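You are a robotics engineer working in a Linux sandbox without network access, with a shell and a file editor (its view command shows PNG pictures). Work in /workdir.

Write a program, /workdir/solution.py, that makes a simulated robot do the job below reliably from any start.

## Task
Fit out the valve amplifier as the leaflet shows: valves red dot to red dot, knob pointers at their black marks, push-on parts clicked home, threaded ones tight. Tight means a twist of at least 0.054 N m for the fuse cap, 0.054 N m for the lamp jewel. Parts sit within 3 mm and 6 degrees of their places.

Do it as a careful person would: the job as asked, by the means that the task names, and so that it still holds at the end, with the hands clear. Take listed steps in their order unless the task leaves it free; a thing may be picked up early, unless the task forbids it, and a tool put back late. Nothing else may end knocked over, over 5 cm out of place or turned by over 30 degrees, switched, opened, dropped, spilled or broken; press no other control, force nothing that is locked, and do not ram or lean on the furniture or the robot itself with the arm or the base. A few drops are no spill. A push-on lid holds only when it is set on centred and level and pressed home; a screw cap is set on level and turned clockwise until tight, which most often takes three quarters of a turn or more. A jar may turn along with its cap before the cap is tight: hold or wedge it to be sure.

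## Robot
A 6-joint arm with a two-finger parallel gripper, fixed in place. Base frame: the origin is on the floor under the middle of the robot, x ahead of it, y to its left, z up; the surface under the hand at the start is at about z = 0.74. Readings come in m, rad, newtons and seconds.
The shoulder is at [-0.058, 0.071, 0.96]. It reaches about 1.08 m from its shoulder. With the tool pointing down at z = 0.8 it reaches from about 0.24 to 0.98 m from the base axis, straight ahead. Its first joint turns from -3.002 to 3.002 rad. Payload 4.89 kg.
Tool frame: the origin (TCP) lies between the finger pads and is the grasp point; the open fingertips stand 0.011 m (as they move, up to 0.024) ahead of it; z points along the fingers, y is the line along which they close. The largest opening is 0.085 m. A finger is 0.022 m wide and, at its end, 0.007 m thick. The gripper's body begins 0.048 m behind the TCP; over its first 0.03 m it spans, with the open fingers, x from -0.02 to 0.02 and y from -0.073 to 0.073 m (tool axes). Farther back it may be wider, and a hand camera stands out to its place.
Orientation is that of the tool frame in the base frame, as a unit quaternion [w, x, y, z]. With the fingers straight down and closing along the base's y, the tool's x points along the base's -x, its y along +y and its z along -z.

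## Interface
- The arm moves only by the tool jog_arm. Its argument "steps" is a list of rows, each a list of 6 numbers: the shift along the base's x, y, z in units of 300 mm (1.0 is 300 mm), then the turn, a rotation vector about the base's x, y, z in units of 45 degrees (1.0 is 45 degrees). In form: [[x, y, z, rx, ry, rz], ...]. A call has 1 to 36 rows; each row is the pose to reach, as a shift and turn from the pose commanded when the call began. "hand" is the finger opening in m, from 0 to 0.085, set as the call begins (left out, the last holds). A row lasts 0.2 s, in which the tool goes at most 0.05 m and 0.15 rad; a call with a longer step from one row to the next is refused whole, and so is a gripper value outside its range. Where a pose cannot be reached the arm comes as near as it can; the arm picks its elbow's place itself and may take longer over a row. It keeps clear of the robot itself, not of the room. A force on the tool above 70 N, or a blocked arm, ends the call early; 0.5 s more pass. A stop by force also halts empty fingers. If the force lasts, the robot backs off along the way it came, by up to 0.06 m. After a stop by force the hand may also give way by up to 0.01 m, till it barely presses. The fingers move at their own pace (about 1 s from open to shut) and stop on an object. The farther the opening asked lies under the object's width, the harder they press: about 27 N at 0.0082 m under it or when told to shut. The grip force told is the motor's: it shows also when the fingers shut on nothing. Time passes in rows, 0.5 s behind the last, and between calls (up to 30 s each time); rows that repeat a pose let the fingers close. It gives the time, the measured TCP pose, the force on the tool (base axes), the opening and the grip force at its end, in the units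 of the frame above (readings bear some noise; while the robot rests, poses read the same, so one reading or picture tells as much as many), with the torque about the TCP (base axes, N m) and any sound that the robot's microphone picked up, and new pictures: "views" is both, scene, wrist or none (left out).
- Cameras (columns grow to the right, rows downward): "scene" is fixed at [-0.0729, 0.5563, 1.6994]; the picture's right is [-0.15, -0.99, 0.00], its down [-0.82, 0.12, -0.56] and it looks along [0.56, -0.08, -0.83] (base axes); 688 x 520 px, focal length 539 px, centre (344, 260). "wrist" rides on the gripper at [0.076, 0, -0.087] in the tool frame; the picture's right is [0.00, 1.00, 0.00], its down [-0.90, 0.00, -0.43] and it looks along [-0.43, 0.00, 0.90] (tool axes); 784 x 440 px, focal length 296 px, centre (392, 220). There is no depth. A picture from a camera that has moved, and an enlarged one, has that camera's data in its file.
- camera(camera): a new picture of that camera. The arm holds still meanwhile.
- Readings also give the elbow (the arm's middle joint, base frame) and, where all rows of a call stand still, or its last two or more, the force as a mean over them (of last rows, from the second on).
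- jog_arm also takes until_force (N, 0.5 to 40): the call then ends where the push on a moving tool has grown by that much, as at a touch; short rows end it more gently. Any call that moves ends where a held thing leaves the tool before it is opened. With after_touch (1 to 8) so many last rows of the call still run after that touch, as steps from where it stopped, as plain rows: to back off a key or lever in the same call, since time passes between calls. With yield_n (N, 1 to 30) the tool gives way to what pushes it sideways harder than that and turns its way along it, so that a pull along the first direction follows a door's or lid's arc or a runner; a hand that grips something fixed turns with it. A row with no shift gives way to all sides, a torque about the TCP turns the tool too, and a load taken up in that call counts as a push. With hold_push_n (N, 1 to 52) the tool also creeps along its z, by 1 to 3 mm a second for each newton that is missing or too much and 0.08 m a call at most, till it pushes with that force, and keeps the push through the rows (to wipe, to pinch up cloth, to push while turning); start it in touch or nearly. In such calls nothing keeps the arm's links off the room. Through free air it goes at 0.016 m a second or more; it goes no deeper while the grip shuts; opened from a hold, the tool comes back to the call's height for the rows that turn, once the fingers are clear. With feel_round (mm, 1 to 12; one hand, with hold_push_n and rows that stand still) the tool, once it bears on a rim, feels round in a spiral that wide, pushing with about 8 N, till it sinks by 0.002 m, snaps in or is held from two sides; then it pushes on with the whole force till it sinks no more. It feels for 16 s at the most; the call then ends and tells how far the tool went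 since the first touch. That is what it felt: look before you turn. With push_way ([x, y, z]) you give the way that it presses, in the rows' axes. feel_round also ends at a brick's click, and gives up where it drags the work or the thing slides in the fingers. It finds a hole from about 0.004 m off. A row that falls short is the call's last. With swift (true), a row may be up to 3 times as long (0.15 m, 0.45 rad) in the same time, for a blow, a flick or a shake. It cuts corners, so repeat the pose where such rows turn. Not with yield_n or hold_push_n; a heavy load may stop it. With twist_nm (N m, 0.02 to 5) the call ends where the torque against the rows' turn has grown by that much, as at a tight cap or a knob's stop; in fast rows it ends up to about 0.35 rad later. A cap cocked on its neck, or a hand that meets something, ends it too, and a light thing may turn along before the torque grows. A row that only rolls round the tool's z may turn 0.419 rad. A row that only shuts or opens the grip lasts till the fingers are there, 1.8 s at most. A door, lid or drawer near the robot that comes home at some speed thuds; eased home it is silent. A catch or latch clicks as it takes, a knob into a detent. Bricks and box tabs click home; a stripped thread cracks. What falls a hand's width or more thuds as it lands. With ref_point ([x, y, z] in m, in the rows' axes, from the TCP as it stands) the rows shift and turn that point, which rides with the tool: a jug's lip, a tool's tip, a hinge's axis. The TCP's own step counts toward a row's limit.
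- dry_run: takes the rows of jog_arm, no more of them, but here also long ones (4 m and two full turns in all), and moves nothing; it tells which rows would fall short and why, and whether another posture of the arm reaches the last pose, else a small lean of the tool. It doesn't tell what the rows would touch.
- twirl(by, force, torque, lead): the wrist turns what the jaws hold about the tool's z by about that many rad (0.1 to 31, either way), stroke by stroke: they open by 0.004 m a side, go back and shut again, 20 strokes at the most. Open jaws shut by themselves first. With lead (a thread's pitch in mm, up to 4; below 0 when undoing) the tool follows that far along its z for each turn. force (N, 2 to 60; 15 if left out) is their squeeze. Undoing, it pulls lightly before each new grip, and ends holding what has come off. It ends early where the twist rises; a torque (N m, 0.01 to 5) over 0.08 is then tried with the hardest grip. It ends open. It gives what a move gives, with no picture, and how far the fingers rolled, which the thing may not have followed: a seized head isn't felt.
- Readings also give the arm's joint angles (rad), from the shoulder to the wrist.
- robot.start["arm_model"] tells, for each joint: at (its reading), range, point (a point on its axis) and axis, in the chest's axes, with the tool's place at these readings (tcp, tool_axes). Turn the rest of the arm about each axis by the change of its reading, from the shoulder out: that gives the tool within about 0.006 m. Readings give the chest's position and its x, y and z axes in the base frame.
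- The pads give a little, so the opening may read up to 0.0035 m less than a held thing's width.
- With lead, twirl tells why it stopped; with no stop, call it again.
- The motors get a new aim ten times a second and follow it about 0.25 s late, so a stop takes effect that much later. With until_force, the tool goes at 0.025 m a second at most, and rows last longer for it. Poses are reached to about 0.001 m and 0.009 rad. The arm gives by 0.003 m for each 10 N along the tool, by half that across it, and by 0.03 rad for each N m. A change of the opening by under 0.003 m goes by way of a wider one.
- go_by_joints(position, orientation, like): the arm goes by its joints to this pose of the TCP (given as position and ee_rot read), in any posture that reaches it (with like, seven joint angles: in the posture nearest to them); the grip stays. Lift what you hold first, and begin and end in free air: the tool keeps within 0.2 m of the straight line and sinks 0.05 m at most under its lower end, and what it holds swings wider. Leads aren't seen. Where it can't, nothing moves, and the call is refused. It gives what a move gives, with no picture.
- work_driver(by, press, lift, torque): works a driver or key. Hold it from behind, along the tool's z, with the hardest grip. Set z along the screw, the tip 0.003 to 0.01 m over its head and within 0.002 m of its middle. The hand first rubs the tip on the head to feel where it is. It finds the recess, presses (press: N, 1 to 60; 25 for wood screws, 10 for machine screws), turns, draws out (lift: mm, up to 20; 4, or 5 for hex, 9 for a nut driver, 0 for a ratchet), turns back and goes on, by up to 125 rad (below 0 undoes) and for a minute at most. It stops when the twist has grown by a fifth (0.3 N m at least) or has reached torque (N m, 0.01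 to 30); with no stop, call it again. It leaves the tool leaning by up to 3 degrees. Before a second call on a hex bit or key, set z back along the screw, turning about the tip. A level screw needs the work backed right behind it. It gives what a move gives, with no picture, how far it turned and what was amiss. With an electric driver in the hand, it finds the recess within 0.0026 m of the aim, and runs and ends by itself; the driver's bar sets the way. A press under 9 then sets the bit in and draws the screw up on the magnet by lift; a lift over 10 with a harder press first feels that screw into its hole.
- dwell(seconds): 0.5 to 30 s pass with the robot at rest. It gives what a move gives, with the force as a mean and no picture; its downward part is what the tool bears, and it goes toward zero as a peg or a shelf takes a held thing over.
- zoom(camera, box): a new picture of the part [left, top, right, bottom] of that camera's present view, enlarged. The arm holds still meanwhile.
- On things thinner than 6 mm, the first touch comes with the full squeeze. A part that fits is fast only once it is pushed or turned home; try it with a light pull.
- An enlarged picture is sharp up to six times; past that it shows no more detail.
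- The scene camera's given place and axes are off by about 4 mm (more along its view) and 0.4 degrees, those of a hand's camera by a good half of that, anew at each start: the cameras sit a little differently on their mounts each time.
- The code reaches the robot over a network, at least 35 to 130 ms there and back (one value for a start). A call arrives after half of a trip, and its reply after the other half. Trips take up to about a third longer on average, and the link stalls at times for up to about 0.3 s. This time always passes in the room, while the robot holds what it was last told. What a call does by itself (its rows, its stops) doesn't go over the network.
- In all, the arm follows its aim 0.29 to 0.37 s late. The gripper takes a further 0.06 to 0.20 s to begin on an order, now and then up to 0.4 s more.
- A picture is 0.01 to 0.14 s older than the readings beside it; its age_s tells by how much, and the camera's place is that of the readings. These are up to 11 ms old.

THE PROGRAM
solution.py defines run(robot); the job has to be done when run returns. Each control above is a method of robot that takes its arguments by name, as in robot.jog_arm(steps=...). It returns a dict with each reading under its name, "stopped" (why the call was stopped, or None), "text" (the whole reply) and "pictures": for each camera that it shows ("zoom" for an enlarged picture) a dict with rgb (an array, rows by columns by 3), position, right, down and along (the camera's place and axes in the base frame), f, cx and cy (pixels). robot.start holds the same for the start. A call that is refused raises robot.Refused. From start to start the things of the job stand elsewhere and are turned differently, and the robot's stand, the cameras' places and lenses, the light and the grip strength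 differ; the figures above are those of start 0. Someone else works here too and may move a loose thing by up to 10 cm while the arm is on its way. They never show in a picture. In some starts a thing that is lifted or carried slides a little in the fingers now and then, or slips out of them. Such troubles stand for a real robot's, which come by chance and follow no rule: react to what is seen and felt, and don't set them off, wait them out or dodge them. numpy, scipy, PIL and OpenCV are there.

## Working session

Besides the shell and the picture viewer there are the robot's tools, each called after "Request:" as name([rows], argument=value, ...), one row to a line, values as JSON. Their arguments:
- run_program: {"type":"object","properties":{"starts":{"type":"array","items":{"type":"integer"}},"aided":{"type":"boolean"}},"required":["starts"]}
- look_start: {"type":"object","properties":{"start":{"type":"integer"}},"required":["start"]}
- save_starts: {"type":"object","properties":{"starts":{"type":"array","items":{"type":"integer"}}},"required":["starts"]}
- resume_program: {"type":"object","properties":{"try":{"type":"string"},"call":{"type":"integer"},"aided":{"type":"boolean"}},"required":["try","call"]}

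Start 0 reads:
time: 0.0
position: [0.1795, 0.4575, 1.0564]
ee_rot: [0.0, 0.0, 1.0, 0.0]
force: [-0.5, 0.1, 0.6]
ft_torque: [-0.02, 0.03, 0.01]
grip_width: 0.0853
gripper_force: 0.0
joint angles: [1.028, -0.068, 0.0, 1.859, 1.791, 1.571, 1.028]
elbow: [0.0405, -0.0229, 1.3844]
chest position: [0.0, 0.0, 0.96]
chest axes: [[1.0, 0.0, 0.0], [0.0, 1.0, 0.0], [0.0, 0.0, 1.0]]
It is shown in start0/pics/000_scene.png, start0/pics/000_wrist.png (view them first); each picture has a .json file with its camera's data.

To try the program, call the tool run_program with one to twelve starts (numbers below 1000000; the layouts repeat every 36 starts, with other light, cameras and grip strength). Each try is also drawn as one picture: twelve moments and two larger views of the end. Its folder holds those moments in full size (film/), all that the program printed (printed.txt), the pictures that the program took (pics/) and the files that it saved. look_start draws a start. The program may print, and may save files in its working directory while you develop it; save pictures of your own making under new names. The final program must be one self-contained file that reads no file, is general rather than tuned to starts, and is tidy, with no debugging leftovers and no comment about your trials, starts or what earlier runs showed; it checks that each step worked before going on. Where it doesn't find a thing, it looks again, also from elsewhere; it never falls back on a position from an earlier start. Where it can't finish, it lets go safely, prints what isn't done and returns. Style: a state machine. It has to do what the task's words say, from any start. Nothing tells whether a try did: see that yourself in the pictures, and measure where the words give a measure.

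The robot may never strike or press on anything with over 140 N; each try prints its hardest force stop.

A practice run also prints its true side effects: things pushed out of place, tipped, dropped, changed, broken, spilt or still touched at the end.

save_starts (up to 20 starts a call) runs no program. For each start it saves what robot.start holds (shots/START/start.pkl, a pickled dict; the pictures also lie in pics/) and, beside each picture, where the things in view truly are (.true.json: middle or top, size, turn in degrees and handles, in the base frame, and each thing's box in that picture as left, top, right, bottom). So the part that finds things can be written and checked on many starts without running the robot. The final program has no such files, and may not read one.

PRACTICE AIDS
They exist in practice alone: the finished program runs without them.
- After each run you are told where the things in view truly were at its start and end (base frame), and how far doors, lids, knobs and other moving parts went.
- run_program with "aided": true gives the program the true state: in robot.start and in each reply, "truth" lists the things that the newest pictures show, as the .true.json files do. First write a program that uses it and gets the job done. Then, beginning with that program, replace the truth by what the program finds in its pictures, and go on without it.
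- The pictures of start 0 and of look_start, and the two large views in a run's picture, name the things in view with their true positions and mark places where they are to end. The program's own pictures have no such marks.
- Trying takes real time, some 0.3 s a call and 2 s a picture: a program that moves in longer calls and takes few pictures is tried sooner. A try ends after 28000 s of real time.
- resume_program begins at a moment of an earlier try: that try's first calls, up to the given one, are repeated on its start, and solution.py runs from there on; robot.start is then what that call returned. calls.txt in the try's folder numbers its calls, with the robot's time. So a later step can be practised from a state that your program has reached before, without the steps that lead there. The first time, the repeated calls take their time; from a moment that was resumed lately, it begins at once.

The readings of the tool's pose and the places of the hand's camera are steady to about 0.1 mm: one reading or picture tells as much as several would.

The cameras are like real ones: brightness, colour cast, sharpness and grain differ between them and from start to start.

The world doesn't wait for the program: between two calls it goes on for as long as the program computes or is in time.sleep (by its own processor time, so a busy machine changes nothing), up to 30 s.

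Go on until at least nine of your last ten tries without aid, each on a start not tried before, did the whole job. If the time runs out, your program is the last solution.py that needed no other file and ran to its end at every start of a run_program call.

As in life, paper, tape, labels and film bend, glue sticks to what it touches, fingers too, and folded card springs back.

```bash
cd /workdir; ls -laR . | head -50; cat start0/pics/*.json; nproc; python3 -c "import cv2, scipy, numpy; print(cv2.__version__, scipy.__version__, numpy.__version__)"
```

```text
.:
total 16
drwxr-xr-x  4 agent agent 4096 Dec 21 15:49 .
drwxr-xr-x 22 root  root  4096 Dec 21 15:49 ..
drwxr-xr-x  2 agent agent 4096 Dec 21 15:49 pics
drwxr-xr-x  3 agent agent 4096 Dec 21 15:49 start0

./pics:
total 8
drwxr-xr-x 2 agent agent 4096 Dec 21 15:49 .
drwxr-xr-x 4 agent agent 4096 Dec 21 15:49 ..

./start0:
total 12
drwxr-xr-x 3 agent agent 4096 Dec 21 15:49 .
drwxr-xr-x 4 agent agent 4096 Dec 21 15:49 ..
drwxr-xr-x 2 agent agent 4096 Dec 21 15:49 pics

./start0/pics:
total 896
drwxr-xr-x 2 agent agent   4096 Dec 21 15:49 .
drwxr-xr-x 3 agent agent   4096 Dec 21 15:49 ..
-rw-r--r-- 1 agent agent    200 Jan  1  1970 000_scene.json
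-rw-r--r-- 1 agent agent 468639 Jan  1  1970 000_scene.png
-rw-r--r-- 1 agent agent    195 Jan  1  1970 000_wrist.json
-rw-r--r-- 1 agent agent 427516 Jan  1  1970 000_wrist.png
{"position": [-0.0729, 0.5563, 1.6994], "right": [-0.1461, -0.9893, 0.0], "down": [-0.8184, 0.1208, -0.5618], "along": [0.5558, -0.0821, -0.8272], "f": 539.4, "cx": 344.0, "cy": 260.0, "age_s": 0.018}{"position": [0.1038, 0.4573, 1.1427], "right": [0.0002, 1.0, -0.0027], "down": [0.9035, 0.001, 0.4287], "along": [0.4287, -0.0025, -0.9035], "f": 296.1, "cx": 392.0, "cy": 220.0, "age_s": 0.044}2
4.12.0 1.16.1 2.3.5
```

View /workdir/start0/pics/000_scene.png

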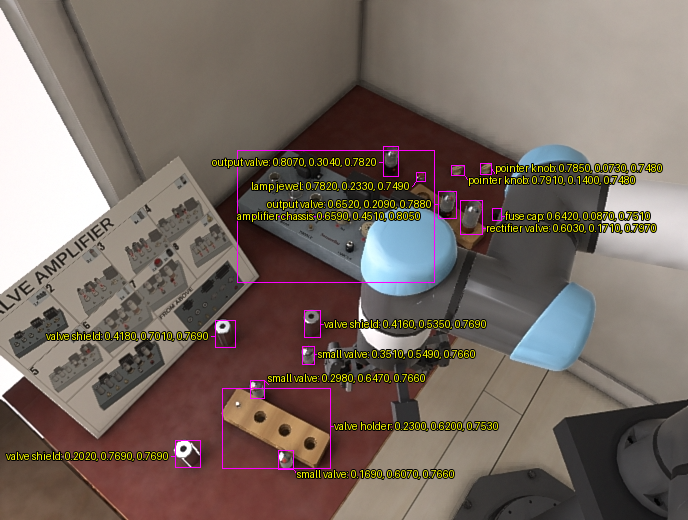

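View /workdir/start0/pics/000_wrist.png

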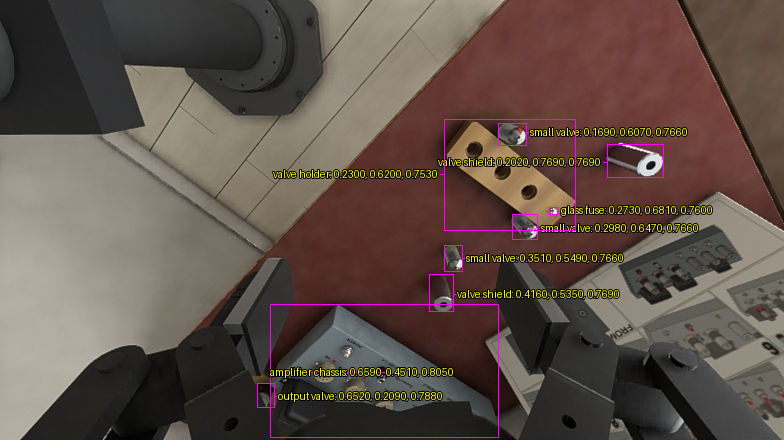

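Request:
save_starts(starts=[0,1,2,3,4,5,6,7,8,9,10,11])

```text
shots/0: start.pkl, pics/000_scene.true.json, pics/000_wrist.true.json
shots/1: start.pkl, pics/000_scene.true.json, pics/000_wrist.true.json
shots/2: start.pkl, pics/000_scene.true.json, pics/000_wrist.true.json
shots/3: start.pkl, pics/000_scene.true.json, pics/000_wrist.true.json
shots/4: start.pkl, pics/000_scene.true.json, pics/000_wrist.true.json
shots/5: start.pkl, pics/000_scene.true.json, pics/000_wrist.true.json
shots/6: start.pkl, pics/000_scene.true.json, pics/000_wrist.true.json
shots/7: start.pkl, pics/000_scene.true.json, pics/000_wrist.true.json
shots/8: start.pkl, pics/000_scene.true.json, pics/000_wrist.true.json
shots/9: start.pkl, pics/000_scene.true.json, pics/000_wrist.true.json
shots/10: start.pkl, pics/000_scene.true.json, pics/000_wrist.true.json
shots/11: start.pkl, pics/000_scene.true.json, pics/000_wrist.true.json
```

Request:
look_start(start=1)

```text
time: 0.0
position: [0.4046, -0.1823, 1.111]
ee_rot: [-0.001, 0.0, 1.0, -0.001]
force: [-0.8, 0.3, 0.1]
ft_torque: [0.03, -0.01, 0.02]
grip_width: 0.0852
gripper_force: 0.1
joint angles: [-0.836, -0.3, 0.0, 1.902, 1.604, 1.573, -0.838]
elbow: [-0.0179, 0.0966, 1.3664]
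chest position: [0.0002, -0.0, 0.96]
chest axes: [[1.0, 0.0002, 0.0], [-0.0002, 1.0, 0.0], [0.0, 0.0, 1.0]]
pictures: runs/002_start1/pics/000_scene.png, runs/002_start1/pics/000_wrist.png
```

```bash
cd /workdir; ls -R shots/0; python3 - <<'E'
import json,pickle
for c in ['scene','wrist']:
    d=json.load(open(f'shots/0/pics/000_{c}.true.json'))
    print(type(d))
    for t in (d if isinstance(d,list) else d.items()): print(t)
s=pickle.load(open('shots/0/start.pkl','rb'))
for k,v in s.items():
    if k!='pictures': print(k,':',v)
print({k:{a:(b.shape if a=='rgb' else b) for a,b in v.items()} for k,v in s['pictures'].items()})
E
```

```text
shots/0:
pics
start.pkl

shots/0/pics:
000_scene.json
000_scene.png
000_scene.true.json
000_wrist.json
000_wrist.png
000_wrist.true.json
<class 'dict'>
('time_s', 0.0)
('things', [{'name': 'amplifier chassis', 'centre': [0.659, 0.451, 0.805], 'size': [0.4, 0.19, 0.13], 'yaw': -131.0, 'tilt': 0, 'foot_top_z': [0.74, 0.87], 'box': [237, 150, 434, 282]}, {'name': 'glass fuse', 'centre': [0.273, 0.681, 0.76], 'size': [0.006, 0.006, 0.032], 'yaw': -35.0, 'tilt': 0, 'foot_top_z': [0.744, 0.776]}, {'name': 'small valve', 'centre': [0.169, 0.607, 0.766], 'size': [0.021, 0.021, 0.052], 'yaw': -96.0, 'tilt': 0, 'foot_top_z': [0.74, 0.792], 'box': [278, 450, 293, 469]}, {'name': 'valve shield', 'centre': [0.418, 0.701, 0.769], 'size': [0.029, 0.029, 0.058], 'yaw': 109.0, 'tilt': 0, 'foot_top_z': [0.74, 0.798], 'box': [215, 320, 235, 347]}, {'name': 'small valve', 'centre': [0.351, 0.549, 0.766], 'size': [0.021, 0.021, 0.052], 'yaw': 131.0, 'tilt': 0, 'foot_top_z': [0.74, 0.792], 'box': [302, 346, 314, 364]}, {'name': 'valve shield', 'centre': [0.202, 0.769, 0.769], 'size': [0.029, 0.029, 0.058], 'yaw': -27.0, 'tilt': 0, 'foot_top_z': [0.74, 0.798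], 'box': [175, 440, 200, 467]}, {'name': 'small valve', 'centre': [0.298, 0.647, 0.766], 'size': [0.021, 0.021, 0.052], 'yaw': -133.0, 'tilt': 0, 'foot_top_z': [0.74, 0.792], 'box': [250, 380, 264, 398]}, {'name': 'valve shield', 'centre': [0.416, 0.535, 0.769], 'size': [0.029, 0.029, 0.058], 'yaw': -51.0, 'tilt': 0, 'foot_top_z': [0.74, 0.798], 'box': [304, 310, 320, 337]}, {'name': 'output valve', 'centre': [0.652, 0.209, 0.788], 'size': [0.032, 0.032, 0.084], 'yaw': -82.0, 'tilt': 0, 'foot_top_z': [0.746, 0.83], 'box': [438, 191, 456, 218]}, {'name': 'output valve', 'centre': [0.807, 0.304, 0.782], 'size': [0.032, 0.032, 0.084], 'yaw': -67.0, 'tilt': 0, 'foot_top_z': [0.74, 0.824], 'box': [383, 146, 398, 176]}, {'name': 'rectifier valve', 'centre': [0.603, 0.171, 0.797], 'size': [0.032, 0.032, 0.102], 'yaw': -37.0, 'tilt': 0, 'foot_top_z': [0.746, 0.848], 'box': [460, 200, 482, 234]}, {'name': 'pointer knob', 'centre': [0.791, 0.14, 0.748], 'size': [0.022, 0.03, 0.015], 'yaw': -166.0, 'tilt': 0, 'foot_top_z': [0.74, 0.755], 'box': [451, 165, 464, 175]}, {'name': 'pointer knob', 'centre': [0.785, 0.073, 0.748], 'size': [0.022, 0.03, 0.015], 'yaw': 26.0, 'tilt': 0, 'foot_top_z': [0.74, 0.755], 'box': [480, 163, 491, 174]}, {'name': 'fuse cap', 'centre': [0.642, 0.087, 0.751], 'size': [0.018, 0.018, 0.022], 'yaw': 169.0, 'tilt': 0, 'foot_top_z': [0.74, 0.762], 'box': [492, 208, 501, 220]}, {'name': 'lamp jewel', 'centre': [0.782, 0.233, 0.749], 'size': [0.02, 0.02, 0.017], 'yaw': -135.0, 'tilt': 0, 'foot_top_z': [0.74, 0.757], 'box': [416, 172, 425, 181]}, {'name': 'valve holder', 'centre': [0.23, 0.62, 0.753], 'size': [0.056, 0.19, 0.026], 'yaw': -35.0, 'tilt': 0, 'foot_top_z': [0.74, 0.766], 'box': [222, 388, 330, 468]}])
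<class 'dict'>
('time_s', 0.0)
('things', [{'name': 'amplifier chassis', 'centre': [0.659, 0.451, 0.805], 'size': [0.4, 0.19, 0.13], 'yaw': -131.0, 'tilt': 0, 'foot_top_z': [0.74, 0.87], 'box': [270, 304, 498, 437]}, {'name': 'glass fuse', 'centre': [0.273, 0.681, 0.76], 'size': [0.006, 0.006, 0.032], 'yaw': -35.0, 'tilt': 0, 'foot_top_z': [0.744, 0.776], 'box': [549, 207, 557, 214]}, {'name': 'small valve', 'centre': [0.169, 0.607, 0.766], 'size': [0.021, 0.021, 0.052], 'yaw': -96.0, 'tilt': 0, 'foot_top_z': [0.74, 0.792], 'box': [498, 123, 526, 145]}, {'name': 'valve shield', 'centre': [0.418, 0.701, 0.769], 'size': [0.029, 0.029, 0.058], 'yaw': 109.0, 'tilt': 0, 'foot_top_z': [0.74, 0.798]}, {'name': 'small valve', 'centre': [0.351, 0.549, 0.766], 'size': [0.021, 0.021, 0.052], 'yaw': 131.0, 'tilt': 0, 'foot_top_z': [0.74, 0.792], 'box': [444, 245, 462, 271]}, {'name': 'valve shield', 'centre': [0.202, 0.769, 0.769], 'size': [0.029, 0.029, 0.058], 'yaw': -27.0, 'tilt': 0, 'foot_top_z': [0.74, 0.798], 'box': [607, 144, 663, 177]}, {'name': 'small valve', 'centre': [0.298, 0.647, 0.766], 'size': [0.021, 0.021, 0.052], 'yaw': -133.0, 'tilt': 0, 'foot_top_z': [0.74, 0.792], 'box': [512, 214, 537, 239]}, {'name': 'valve shield', 'centre': [0.416, 0.535, 0.769], 'size': [0.029, 0.029, 0.058], 'yaw': -51.0, 'tilt': 0, 'foot_top_z': [0.74, 0.798], 'box': [429, 274, 453, 311]}, {'name': 'output valve', 'centre': [0.652, 0.209, 0.788], 'size': [0.032, 0.032, 0.084], 'yaw': -82.0, 'tilt': 0, 'foot_top_z': [0.746, 0.83], 'box': [257, 383, 274, 407]}, {'name': 'output valve', 'centre': [0.807, 0.304, 0.782], 'size': [0.032, 0.032, 0.084], 'yaw': -67.0, 'tilt': 0, 'foot_top_z': [0.74, 0.824]}, {'name': 'rectifier valve', 'centre': [0.603, 0.171, 0.797], 'size': [0.032, 0.032, 0.102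], 'yaw': -37.0, 'tilt': 0, 'foot_top_z': [0.746, 0.848]}, {'name': 'pointer knob', 'centre': [0.791, 0.14, 0.748], 'size': [0.022, 0.03, 0.015], 'yaw': -166.0, 'tilt': 0, 'foot_top_z': [0.74, 0.755]}, {'name': 'pointer knob', 'centre': [0.785, 0.073, 0.748], 'size': [0.022, 0.03, 0.015], 'yaw': 26.0, 'tilt': 0, 'foot_top_z': [0.74, 0.755]}, {'name': 'fuse cap', 'centre': [0.642, 0.087, 0.751], 'size': [0.018, 0.018, 0.022], 'yaw': 169.0, 'tilt': 0, 'foot_top_z': [0.74, 0.762]}, {'name': 'lamp jewel', 'centre': [0.782, 0.233, 0.749], 'size': [0.02, 0.02, 0.017], 'yaw': -135.0, 'tilt': 0, 'foot_top_z': [0.74, 0.757]}, {'name': 'valve holder', 'centre': [0.23, 0.62, 0.753], 'size': [0.056, 0.19, 0.026], 'yaw': -35.0, 'tilt': 0, 'foot_top_z': [0.74, 0.766], 'box': [444, 119, 575, 230]}])
stopped : None
text : time: 0.0
position: [0.1795, 0.4575, 1.0564]
ee_rot: [0.0, 0.0, 1.0, 0.0]
force: [-0.5, 0.1, 0.6]
ft_torque: [-0.02, 0.03, 0.01]
grip_width: 0.0853
gripper_force: 0.0
joint angles: [1.028, -0.068, 0.0, 1.859, 1.791, 1.571, 1.028]
elbow: [0.0405, -0.0229, 1.3844]
chest position: [0.0, 0.0, 0.96]
chest axes: [[1.0, 0.0, 0.0], [0.0, 1.0, 0.0], [0.0, 0.0, 1.0]]
time : 0.0
position : [0.1795, 0.4575, 1.0564]
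ee_rot : [0.0, 0.0, 1.0, 0.0]
force : [-0.5, 0.1, 0.6]
ft_torque : [-0.02, 0.03, 0.01]
grip_width : 0.0853
gripper_force : 0.0
joint angles : [1.028, -0.068, 0.0, 1.859, 1.791, 1.571, 1.028]
elbow : [0.0405, -0.0229, 1.3844]
chest position : [0.0, 0.0, 0.96]
chest axes : [[1.0, 0.0, 0.0], [0.0, 1.0, 0.0], [0.0, 0.0, 1.0]]
arm_model : {'at': [1.02817, -0.06824, 0.0, 1.85895, 1.79071, 1.5708, 1.028], 'range': [[-2.96706, 2.96706], [-1.65806, 1.95477], [0.0, 0.0], [0.03491, 2.86234], [-1.15192, 4.76475], [-2.96706, 2.96706], [-3.05433, 3.05433]], 'point': [[0.06, 0.0, 0.0], [-0.0582, 0.0713, 0.0], [-0.0582, 0.0713, 0.0], [0.039, -0.0212, 0.424], [0.2366, 0.3064, 0.3385], [0.1279, 0.372, 0.3385], [0.1795, 0.4576, 0.2385]], 'axis': [[0.0, 0.0, 1.0], [-0.8563, 0.5165, 0.0], [0.0, 0.0, 0.0], [-0.8563, 0.5165, 0.0], [0.8563, -0.5165, 0.0], [-0.5165, -0.8563, 0.0], [0.0, 0.0, -1.0]], 'slides': [False, False, False, False, False, False, False], 'tcp': [0.1795, 0.4576, 0.0964], 'tool_axes': [[-1.0, 0.0, 0.0], [0.0, 1.0, 0.0], [0.0, 0.0, -1.0]]}
{'scene': {'position': array([-0.0729,  0.5563,  1.6994]), 'right': array([-0.1461, -0.9893,  0.    ]), 'down': array([-0.8184,  0.1208, -0.5618]), 'along': array([ 0.5558, -0.0821, -0.8272]), 'f': 539.4, 'cx': 344.0, 'cy': 260.0, 'age_s': 0.018, 'rgb': (520, 688, 3)}, 'wrist': {'position': array([0.1038, 0.4573, 1.1427]), 'right': array([ 2.0e-04,  1.0e+00, -2.7e-03]), 'down': array([0.9035, 0.001 , 0.4287]), 'along': array([ 0.4287, -0.0025, -0.9035]), 'f': 296.1, 'cx': 392.0, 'cy': 220.0, 'age_s': 0.044, 'rgb': (440, 784, 3)}}
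```

View /workdir/runs/002_start1/pics/000_scene.png

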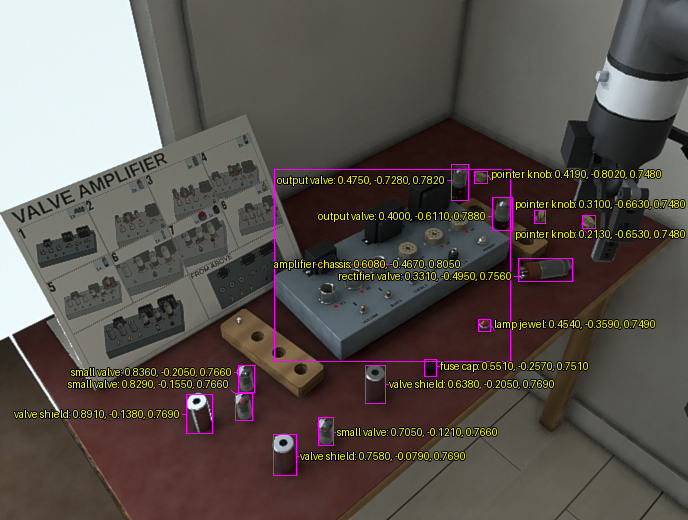

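View /workdir/runs/002_start1/pics/000_wrist.png

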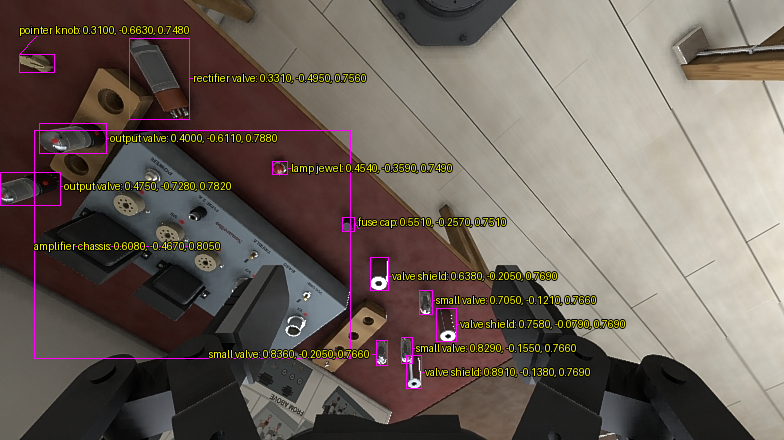

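Request:
save_starts(starts=[12,13,14,15,16,17,18,19,20,21,22,23,24,25,26,27,28,29,30,31])

```text
shots/12: start.pkl, pics/000_scene.true.json, pics/000_wrist.true.json
shots/13: start.pkl, pics/000_scene.true.json, pics/000_wrist.true.json
shots/14: start.pkl, pics/000_scene.true.json, pics/000_wrist.true.json
shots/15: start.pkl, pics/000_scene.true.json, pics/000_wrist.true.json
shots/16: start.pkl, pics/000_scene.true.json, pics/000_wrist.true.json
shots/17: start.pkl, pics/000_scene.true.json, pics/000_wrist.true.json
shots/18: start.pkl, pics/000_scene.true.json, pics/000_wrist.true.json
shots/19: start.pkl, pics/000_scene.true.json, pics/000_wrist.true.json
shots/20: start.pkl, pics/000_scene.true.json, pics/000_wrist.true.json
shots/21: start.pkl, pics/000_scene.true.json, pics/000_wrist.true.json
shots/22: start.pkl, pics/000_scene.true.json, pics/000_wrist.true.json
shots/23: start.pkl, pics/000_scene.true.json, pics/000_wrist.true.json
shots/24: start.pkl, pics/000_scene.true.json, pics/000_wrist.true.json
shots/25: start.pkl, pics/000_scene.true.json, pics/000_wrist.true.json
shots/26: start.pkl, pics/000_scene.true.json, pics/000_wrist.true.json
shots/27: start.pkl, pics/000_scene.true.json, pics/000_wrist.true.json
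shots/28: start.pkl, pics/000_scene.true.json, pics/000_wrist.true.json
shots/29: start.pkl, pics/000_scene.true.json, pics/000_wrist.true.json
shots/30: start.pkl, pics/000_scene.true.json, pics/000_wrist.true.json
shots/31: start.pkl, pics/000_scene.true.json, pics/000_wrist.true.json
```

Request:
save_starts(starts=[32,33,34,35,36,37,38,39,72,73])

```text
shots/32: start.pkl, pics/000_scene.true.json, pics/000_wrist.true.json
shots/33: start.pkl, pics/000_scene.true.json, pics/000_wrist.true.json
shots/34: start.pkl, pics/000_scene.true.json, pics/000_wrist.true.json
shots/35: start.pkl, pics/000_scene.true.json, pics/000_wrist.true.json
shots/36: start.pkl, pics/000_scene.true.json, pics/000_wrist.true.json
shots/37: start.pkl, pics/000_scene.true.json, pics/000_wrist.true.json
shots/38: start.pkl, pics/000_scene.true.json, pics/000_wrist.true.json
shots/39: start.pkl, pics/000_scene.true.json, pics/000_wrist.true.json
shots/72: start.pkl, pics/000_scene.true.json, pics/000_wrist.true.json
shots/73: start.pkl, pics/000_scene.true.json, pics/000_wrist.true.json
```

```bash
cd /workdir; mkdir -p dev view; cat > dev/overview.py <<'E'
import json,pickle,numpy as np,cv2,collections
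ims=[]
for s in list(range(40))+[72,73]:
    st=pickle.load(open(f'shots/{s}/start.pkl','rb'))
    th=json.load(open(f'shots/{s}/pics/000_scene.true.json'))['things']
    ch=[t for t in th if t['name']=='amplifier chassis'][0]
    cnt=collections.Counter(t['name'] for t in th)
    print(s,st['position'],'chassis',ch['centre'],ch['size'],ch['yaw'],{k.replace(' ','_')[:9]:v for k,v in cnt.items()},'LYING',[(t['name'],t['tilt']) for t in th if t['tilt']>3])
    im=st['pictures']['scene']['rgb'][:,:,::-1].copy()
    cv2.putText(im,str(s),(10,40),0,1.3,(0,255,255),3)
    ims.append(im)
for k in range(6):
    g=ims[k*6:k*6+6]
    cv2.imwrite(f'view/ov{k}.png',np.vstack([np.hstack(g[:3]),np.hstack(g[3:])]))
E
python3 dev/overview.py
```

```text
0 [0.1795, 0.4575, 1.0564] chassis [0.659, 0.451, 0.805] [0.4, 0.19, 0.13] -131.0 {'amplifier': 1, 'glass_fus': 1, 'small_val': 3, 'valve_shi': 3, 'output_va': 2, 'rectifier': 1, 'pointer_k': 2, 'fuse_cap': 1, 'lamp_jewe': 1, 'valve_hol': 1} LYING []
1 [0.4046, -0.1823, 1.111] chassis [0.608, -0.467, 0.805] [0.4, 0.19, 0.13] -138.0 {'amplifier': 1, 'small_val': 3, 'valve_shi': 3, 'output_va': 2, 'rectifier': 1, 'pointer_k': 3, 'fuse_cap': 1, 'lamp_jewe': 1} LYING [('rectifier valve', 90)]
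2 [0.5552, 0.0755, 1.0636] chassis [0.823, -0.051, 0.805] [0.4, 0.19, 0.13] -174.0 {'amplifier': 1, 'small_val': 3, 'valve_shi': 3, 'output_va': 2, 'rectifier': 1, 'pointer_k': 3, 'fuse_cap': 1, 'lamp_jewe': 1, 'valve_hol': 1} LYING []
3 [0.3574, -0.3141, 1.1176] chassis [0.396, -0.52, 0.805] [0.4, 0.19, 0.13] -138.0 {'amplifier': 1, 'small_val': 3, 'valve_shi': 3, 'output_va': 2, 'rectifier': 1, 'pointer_k': 3, 'fuse_cap': 1, 'lamp_jewe': 1, 'valve_hol': 1} LYING [('rectifier valve', 90)]
4 [0.5686, -0.1623, 1.1046] chassis [0.679, -0.321, 0.805] [0.4, 0.19, 0.13] -3.0 {'amplifier': 1, 'small_val': 3, 'valve_shi': 3, 'output_va': 2, 'rectifier': 1, 'pointer_k': 3, 'fuse_cap': 1, 'lamp_jewe': 1, 'valve_hol': 1} LYING []
5 [0.4151, -0.2167, 1.0738] chassis [0.694, 0.231, 0.805] [0.4, 0.19, 0.13] -135.0 {'amplifier': 1, 'small_val': 3, 'valve_shi': 3, 'output_va': 2, 'rectifier': 1, 'pointer_k': 3, 'fuse_cap': 1, 'lamp_jewe': 1} LYING []
6 [0.1797, 0.6046, 1.0131] chassis [0.577, 0.455, 0.805] [0.4, 0.19, 0.13] -52.0 {'amplifier': 1, 'glass_fus': 1, 'small_val': 3, 'valve_shi': 3, 'output_va': 2, 'rectifier': 1, 'pointer_k': 2, 'fuse_cap': 1, 'lamp_jewe': 1, 'valve_hol': 1} LYING [('rectifier valve', 90)]
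7 [0.3869, 0.317, 1.0916] chassis [0.844, -0.047, 0.805] [0.4, 0.19, 0.13] 169.0 {'amplifier': 1, 'small_val': 3, 'valve_shi': 3, 'output_va': 2, 'rectifier': 1, 'pointer_k': 3, 'fuse_cap': 1, 'lamp_jewe': 1} LYING [('small valve', 90), ('rectifier valve', 90)]
8 [0.3932, -0.1904, 1.0445] chassis [0.853, -0.196, 0.805] [0.4, 0.19, 0.13] -95.0 {'amplifier': 1, 'small_val': 3, 'valve_shi': 3, 'output_va': 2, 'rectifier': 1, 'pointer_k': 3, 'fuse_cap': 1, 'lamp_jewe': 1} LYING []
9 [0.5583, -0.0523, 1.1119] chassis [0.634, 0.386, 0.805] [0.4, 0.19, 0.13] 118.0 {'amplifier': 1, 'small_val': 3, 'valve_shi': 3, 'output_va': 2, 'rectifier': 1, 'pointer_k': 3, 'fuse_cap': 1, 'lamp_jewe': 1} LYING []
10 [0.6465, -0.0019, 1.0411] chassis [0.541, -0.374, 0.805] [0.4, 0.19, 0.13] -143.0 {'amplifier': 1, 'glass_fus': 1, 'small_val': 3, 'valve_shi': 3, 'output_va': 2, 'rectifier': 1, 'pointer_k': 3, 'fuse_cap': 1, 'lamp_jewe': 1} LYING [('rectifier valve', 90)]
11 [0.1818, -0.5172, 1.0535] chassis [0.444, -0.414, 0.805] [0.4, 0.19, 0.13] -140.0 {'amplifier': 1, 'small_val': 3, 'valve_shi': 3, 'output_va': 2, 'rectifier': 1, 'pointer_k': 3, 'fuse_cap': 1, 'lamp_jewe': 1, 'valve_hol': 1} LYING [('rectifier valve', 90)]
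12 [0.5439, -0.0792, 1.1128] chassis [0.501, 0.437, 0.805] [0.4, 0.19, 0.13] -40.0 {'amplifier': 1, 'small_val': 3, 'valve_shi': 3, 'output_va': 2, 'rectifier': 1, 'pointer_k': 3, 'fuse_cap': 1, 'lamp_jewe': 1} LYING []
13 [0.0759, 0.5554, 1.11] chassis [0.251, 0.75, 0.805] [0.4, 0.19, 0.13] -103.0 {'amplifier': 1, 'small_val': 3, 'valve_shi': 3, 'output_va': 2, 'rectifier': 1, 'pointer_k': 3, 'fuse_cap': 1, 'lamp_jewe': 1, 'valve_hol': 1} LYING [('rectifier valve', 90)]
14 [0.2977, 0.3677, 1.0981] chassis [0.647, 0.475, 0.805] [0.4, 0.19, 0.13] -135.0 {'amplifier': 1, 'glass_fus': 1, 'small_val': 3, 'valve_shi': 3, 'output_va': 2, 'rectifier': 1, 'pointer_k': 3, 'fuse_cap': 1, 'lamp_jewe': 1} LYING []
15 [0.2835, -0.5436, 1.0991] chassis [0.695, -0.391, 0.805] [0.4, 0.19, 0.13] -175.0 {'amplifier': 1, 'small_val': 3, 'valve_shi': 3, 'output_va': 2, 'rectifier': 1, 'pointer_k': 3, 'fuse_cap': 1, 'lamp_jewe': 1} LYING [('rectifier valve', 90)]
16 [0.3373, -0.4809, 1.0139] chassis [0.547, -0.431, 0.805] [0.4, 0.19, 0.13] 128.0 {'amplifier': 1, 'small_val': 3, 'valve_shi': 3, 'output_va': 2, 'rectifier': 1, 'pointer_k': 3, 'fuse_cap': 1, 'lamp_jewe': 1, 'valve_hol': 1} LYING []
17 [0.484, 0.3726, 1.0225] chassis [0.852, -0.047, 0.805] [0.4, 0.19, 0.13] -87.0 {'amplifier': 1, 'small_val': 3, 'valve_shi': 3, 'output_va': 2, 'rectifier': 1, 'pointer_k': 3, 'fuse_cap': 1, 'lamp_jewe': 1} LYING [('rectifier valve', 90)]
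18 [0.6106, -0.039, 1.0967] chassis [0.528, -0.381, 0.805] [0.4, 0.19, 0.13] 41.0 {'amplifier': 1, 'small_val': 3, 'valve_shi': 3, 'output_va': 2, 'rectifier': 1, 'pointer_k': 2, 'fuse_cap': 1, 'valve_hol': 1} LYING []
19 [0.5705, -0.2686, 1.0258] chassis [0.804, 0.072, 0.805] [0.4, 0.19, 0.13] -93.0 {'amplifier': 1, 'small_val': 3, 'valve_shi': 3, 'output_va': 2, 'rectifier': 1, 'pointer_k': 3, 'fuse_cap': 1, 'lamp_jewe': 1, 'valve_hol': 1} LYING []
20 [0.5423, -0.3031, 1.0681] chassis [0.272, -0.375, 0.805] [0.4, 0.19, 0.13] -113.0 {'amplifier': 1, 'small_val': 3, 'valve_shi': 3, 'output_va': 2, 'rectifier': 1, 'pointer_k': 3, 'fuse_cap': 1, 'leaflet': 1, 'valve_hol': 1} LYING [('rectifier valve', 90)]
21 [0.3636, -0.2995, 1.0525] chassis [0.403, -0.483, 0.805] [0.4, 0.19, 0.13] -129.0 {'amplifier': 1, 'small_val': 3, 'valve_shi': 3, 'output_va': 2, 'rectifier': 1, 'pointer_k': 2, 'fuse_cap': 1, 'lamp_jewe': 1, 'valve_hol': 1} LYING []
22 [0.4147, -0.3561, 1.111] chassis [0.836, -0.26, 0.805] [0.4, 0.19, 0.13] 2.0 {'amplifier': 1, 'small_val': 3, 'valve_shi': 3, 'output_va': 2, 'rectifier': 1, 'pointer_k': 3, 'fuse_cap': 1, 'lamp_jewe': 1} LYING []
23 [0.5565, -0.1283, 1.1125] chassis [0.518, -0.432, 0.805] [0.4, 0.19, 0.13] -90.0 {'amplifier': 1, 'small_val': 3, 'valve_shi': 3, 'output_va': 2, 'rectifier': 1, 'pointer_k': 3, 'fuse_cap': 1, 'lamp_jewe': 1, 'leaflet': 1} LYING []
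24 [0.543, 0.1402, 1.0154] chassis [0.619, 0.39, 0.805] [0.4, 0.19, 0.13] 37.0 {'amplifier': 1, 'small_val': 3, 'valve_shi': 3, 'output_va': 2, 'rectifier': 1, 'pointer_k': 3, 'fuse_cap': 1, 'lamp_jewe': 1, 'valve_hol': 1} LYING []
25 [0.4368, 0.178, 1.0804] chassis [0.73, -0.074, 0.805] [0.4, 0.19, 0.13] -90.0 {'amplifier': 1, 'small_val': 3, 'valve_shi': 3, 'output_va': 2, 'rectifier': 1, 'pointer_k': 2, 'fuse_cap': 1, 'valve_hol': 1} LYING [('rectifier valve', 90)]
26 [0.6248, -0.0587, 1.0457] chassis [0.619, 0.479, 0.805] [0.4, 0.19, 0.13] -144.0 {'amplifier': 1, 'small_val': 3, 'valve_shi': 3, 'output_va': 2, 'rectifier': 1, 'pointer_k': 3, 'fuse_cap': 1, 'lamp_jewe': 1, 'valve_hol': 1} LYING []
27 [0.5543, 0.1308, 1.0604] chassis [0.709, -0.085, 0.805] [0.4, 0.19, 0.13] -95.0 {'amplifier': 1, 'small_val': 3, 'valve_shi': 3, 'output_va': 2, 'rectifier': 1, 'pointer_k': 3, 'fuse_cap': 1, 'lamp_jewe': 1, 'valve_hol': 1} LYING []
28 [0.5947, -0.038, 1.1128] chassis [0.481, -0.335, 0.805] [0.4, 0.19, 0.13] -140.0 {'amplifier': 1, 'small_val': 3, 'valve_shi': 3, 'output_va': 2, 'rectifier': 1, 'pointer_k': 2, 'valve_hol': 1} LYING []
29 [0.5714, 0.0256, 1.0291] chassis [0.796, -0.093, 0.805] [0.4, 0.19, 0.13] -82.0 {'amplifier': 1, 'small_val': 3, 'valve_shi': 3, 'output_va': 2, 'rectifier': 1, 'pointer_k': 3, 'lamp_jewe': 1, 'valve_hol': 1} LYING []
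30 [0.3204, 0.3905, 1.0937] chassis [0.631, 0.335, 0.805] [0.4, 0.19, 0.13] -48.0 {'amplifier': 1, 'small_val': 3, 'valve_shi': 3, 'output_va': 2, 'rectifier': 1, 'pointer_k': 3, 'fuse_cap': 1, 'lamp_jewe': 1, 'valve_hol': 1} LYING []
31 [0.325, -0.3059, 1.0423] chassis [0.38, -0.543, 0.805] [0.4, 0.19, 0.13] -43.0 {'amplifier': 1, 'small_val': 3, 'valve_shi': 3, 'output_va': 2, 'rectifier': 1, 'pointer_k': 3, 'fuse_cap': 1, 'valve_hol': 1} LYING []
32 [0.3867, 0.2427, 1.0712] chassis [0.72, 0.023, 0.805] [0.4, 0.19, 0.13] -75.0 {'amplifier': 1, 'small_val': 3, 'valve_shi': 3, 'output_va': 2, 'rectifier': 1, 'pointer_k': 3, 'fuse_cap': 1, 'lamp_jewe': 1} LYING [('rectifier valve', 90)]
33 [0.5488, 0.1134, 1.061] chassis [0.727, 0.524, 0.805] [0.4, 0.19, 0.13] 40.0 {'amplifier': 1, 'small_val': 3, 'valve_shi': 3, 'output_va': 2, 'rectifier': 1, 'pointer_k': 3, 'fuse_cap': 1, 'lamp_jewe': 1} LYING []
34 [0.5615, 0.2884, 1.0451] chassis [0.875, -0.142, 0.805] [0.4, 0.19, 0.13] -11.0 {'amplifier': 1, 'glass_fus': 1, 'small_val': 3, 'valve_shi': 3, 'output_va': 2, 'rectifier': 1, 'pointer_k': 3, 'fuse_cap': 1, 'lamp_jewe': 1} LYING [('rectifier valve', 90)]
35 [0.1474, -0.415, 1.11] chassis [0.513, -0.359, 0.805] [0.4, 0.19, 0.13] -131.0 {'amplifier': 1, 'small_val': 3, 'valve_shi': 3, 'output_va': 2, 'rectifier': 1, 'pointer_k': 3, 'fuse_cap': 1, 'lamp_jewe': 1, 'valve_hol': 1} LYING [('rectifier valve', 90)]
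36 [0.5573, 0.0609, 1.0283] chassis [0.659, 0.451, 0.805] [0.4, 0.19, 0.13] -131.0 {'amplifier': 1, 'small_val': 3, 'valve_shi': 3, 'output_va': 2, 'rectifier': 1, 'pointer_k': 3, 'fuse_cap': 1, 'lamp_jewe': 1, 'valve_hol': 1} LYING []
37 [0.1071, -0.6072, 1.053] chassis [0.608, -0.467, 0.805] [0.4, 0.19, 0.13] -138.0 {'amplifier': 1, 'small_val': 3, 'valve_shi': 3, 'output_va': 2, 'rectifier': 1, 'pointer_k': 3, 'fuse_cap': 1, 'lamp_jewe': 1, 'valve_hol': 1} LYING [('rectifier valve', 90)]
38 [0.5342, -0.1711, 1.1191] chassis [0.823, -0.051, 0.805] [0.4, 0.19, 0.13] -174.0 {'amplifier': 1, 'small_val': 3, 'valve_shi': 3, 'output_va': 2, 'rectifier': 1, 'pointer_k': 3, 'fuse_cap': 1, 'lamp_jewe': 1, 'valve_hol': 1} LYING []
39 [0.3013, -0.3954, 1.1191] chassis [0.396, -0.52, 0.805] [0.4, 0.19, 0.13] -138.0 {'amplifier': 1, 'small_val': 3, 'valve_shi': 3, 'output_va': 2, 'rectifier': 1, 'pointer_k': 3, 'fuse_cap': 1, 'lamp_jewe': 1} LYING [('rectifier valve', 90)]
72 [0.5076, 0.204, 1.0535] chassis [0.659, 0.451, 0.805] [0.4, 0.19, 0.13] -131.0 {'amplifier': 1, 'small_val': 3, 'valve_shi': 3, 'output_va': 2, 'rectifier': 1, 'pointer_k': 3, 'fuse_cap': 1, 'lamp_jewe': 1, 'valve_hol': 1} LYING []
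73 [0.1482, -0.5935, 1.0771] chassis [0.608, -0.467, 0.805] [0.4, 0.19, 0.13] -138.0 {'amplifier': 1, 'small_val': 3, 'valve_shi': 3, 'output_va': 2, 'rectifier': 1, 'pointer_k': 3, 'fuse_cap': 1, 'lamp_jewe': 1, 'valve_hol': 1} LYING [('rectifier valve', 90)]
```

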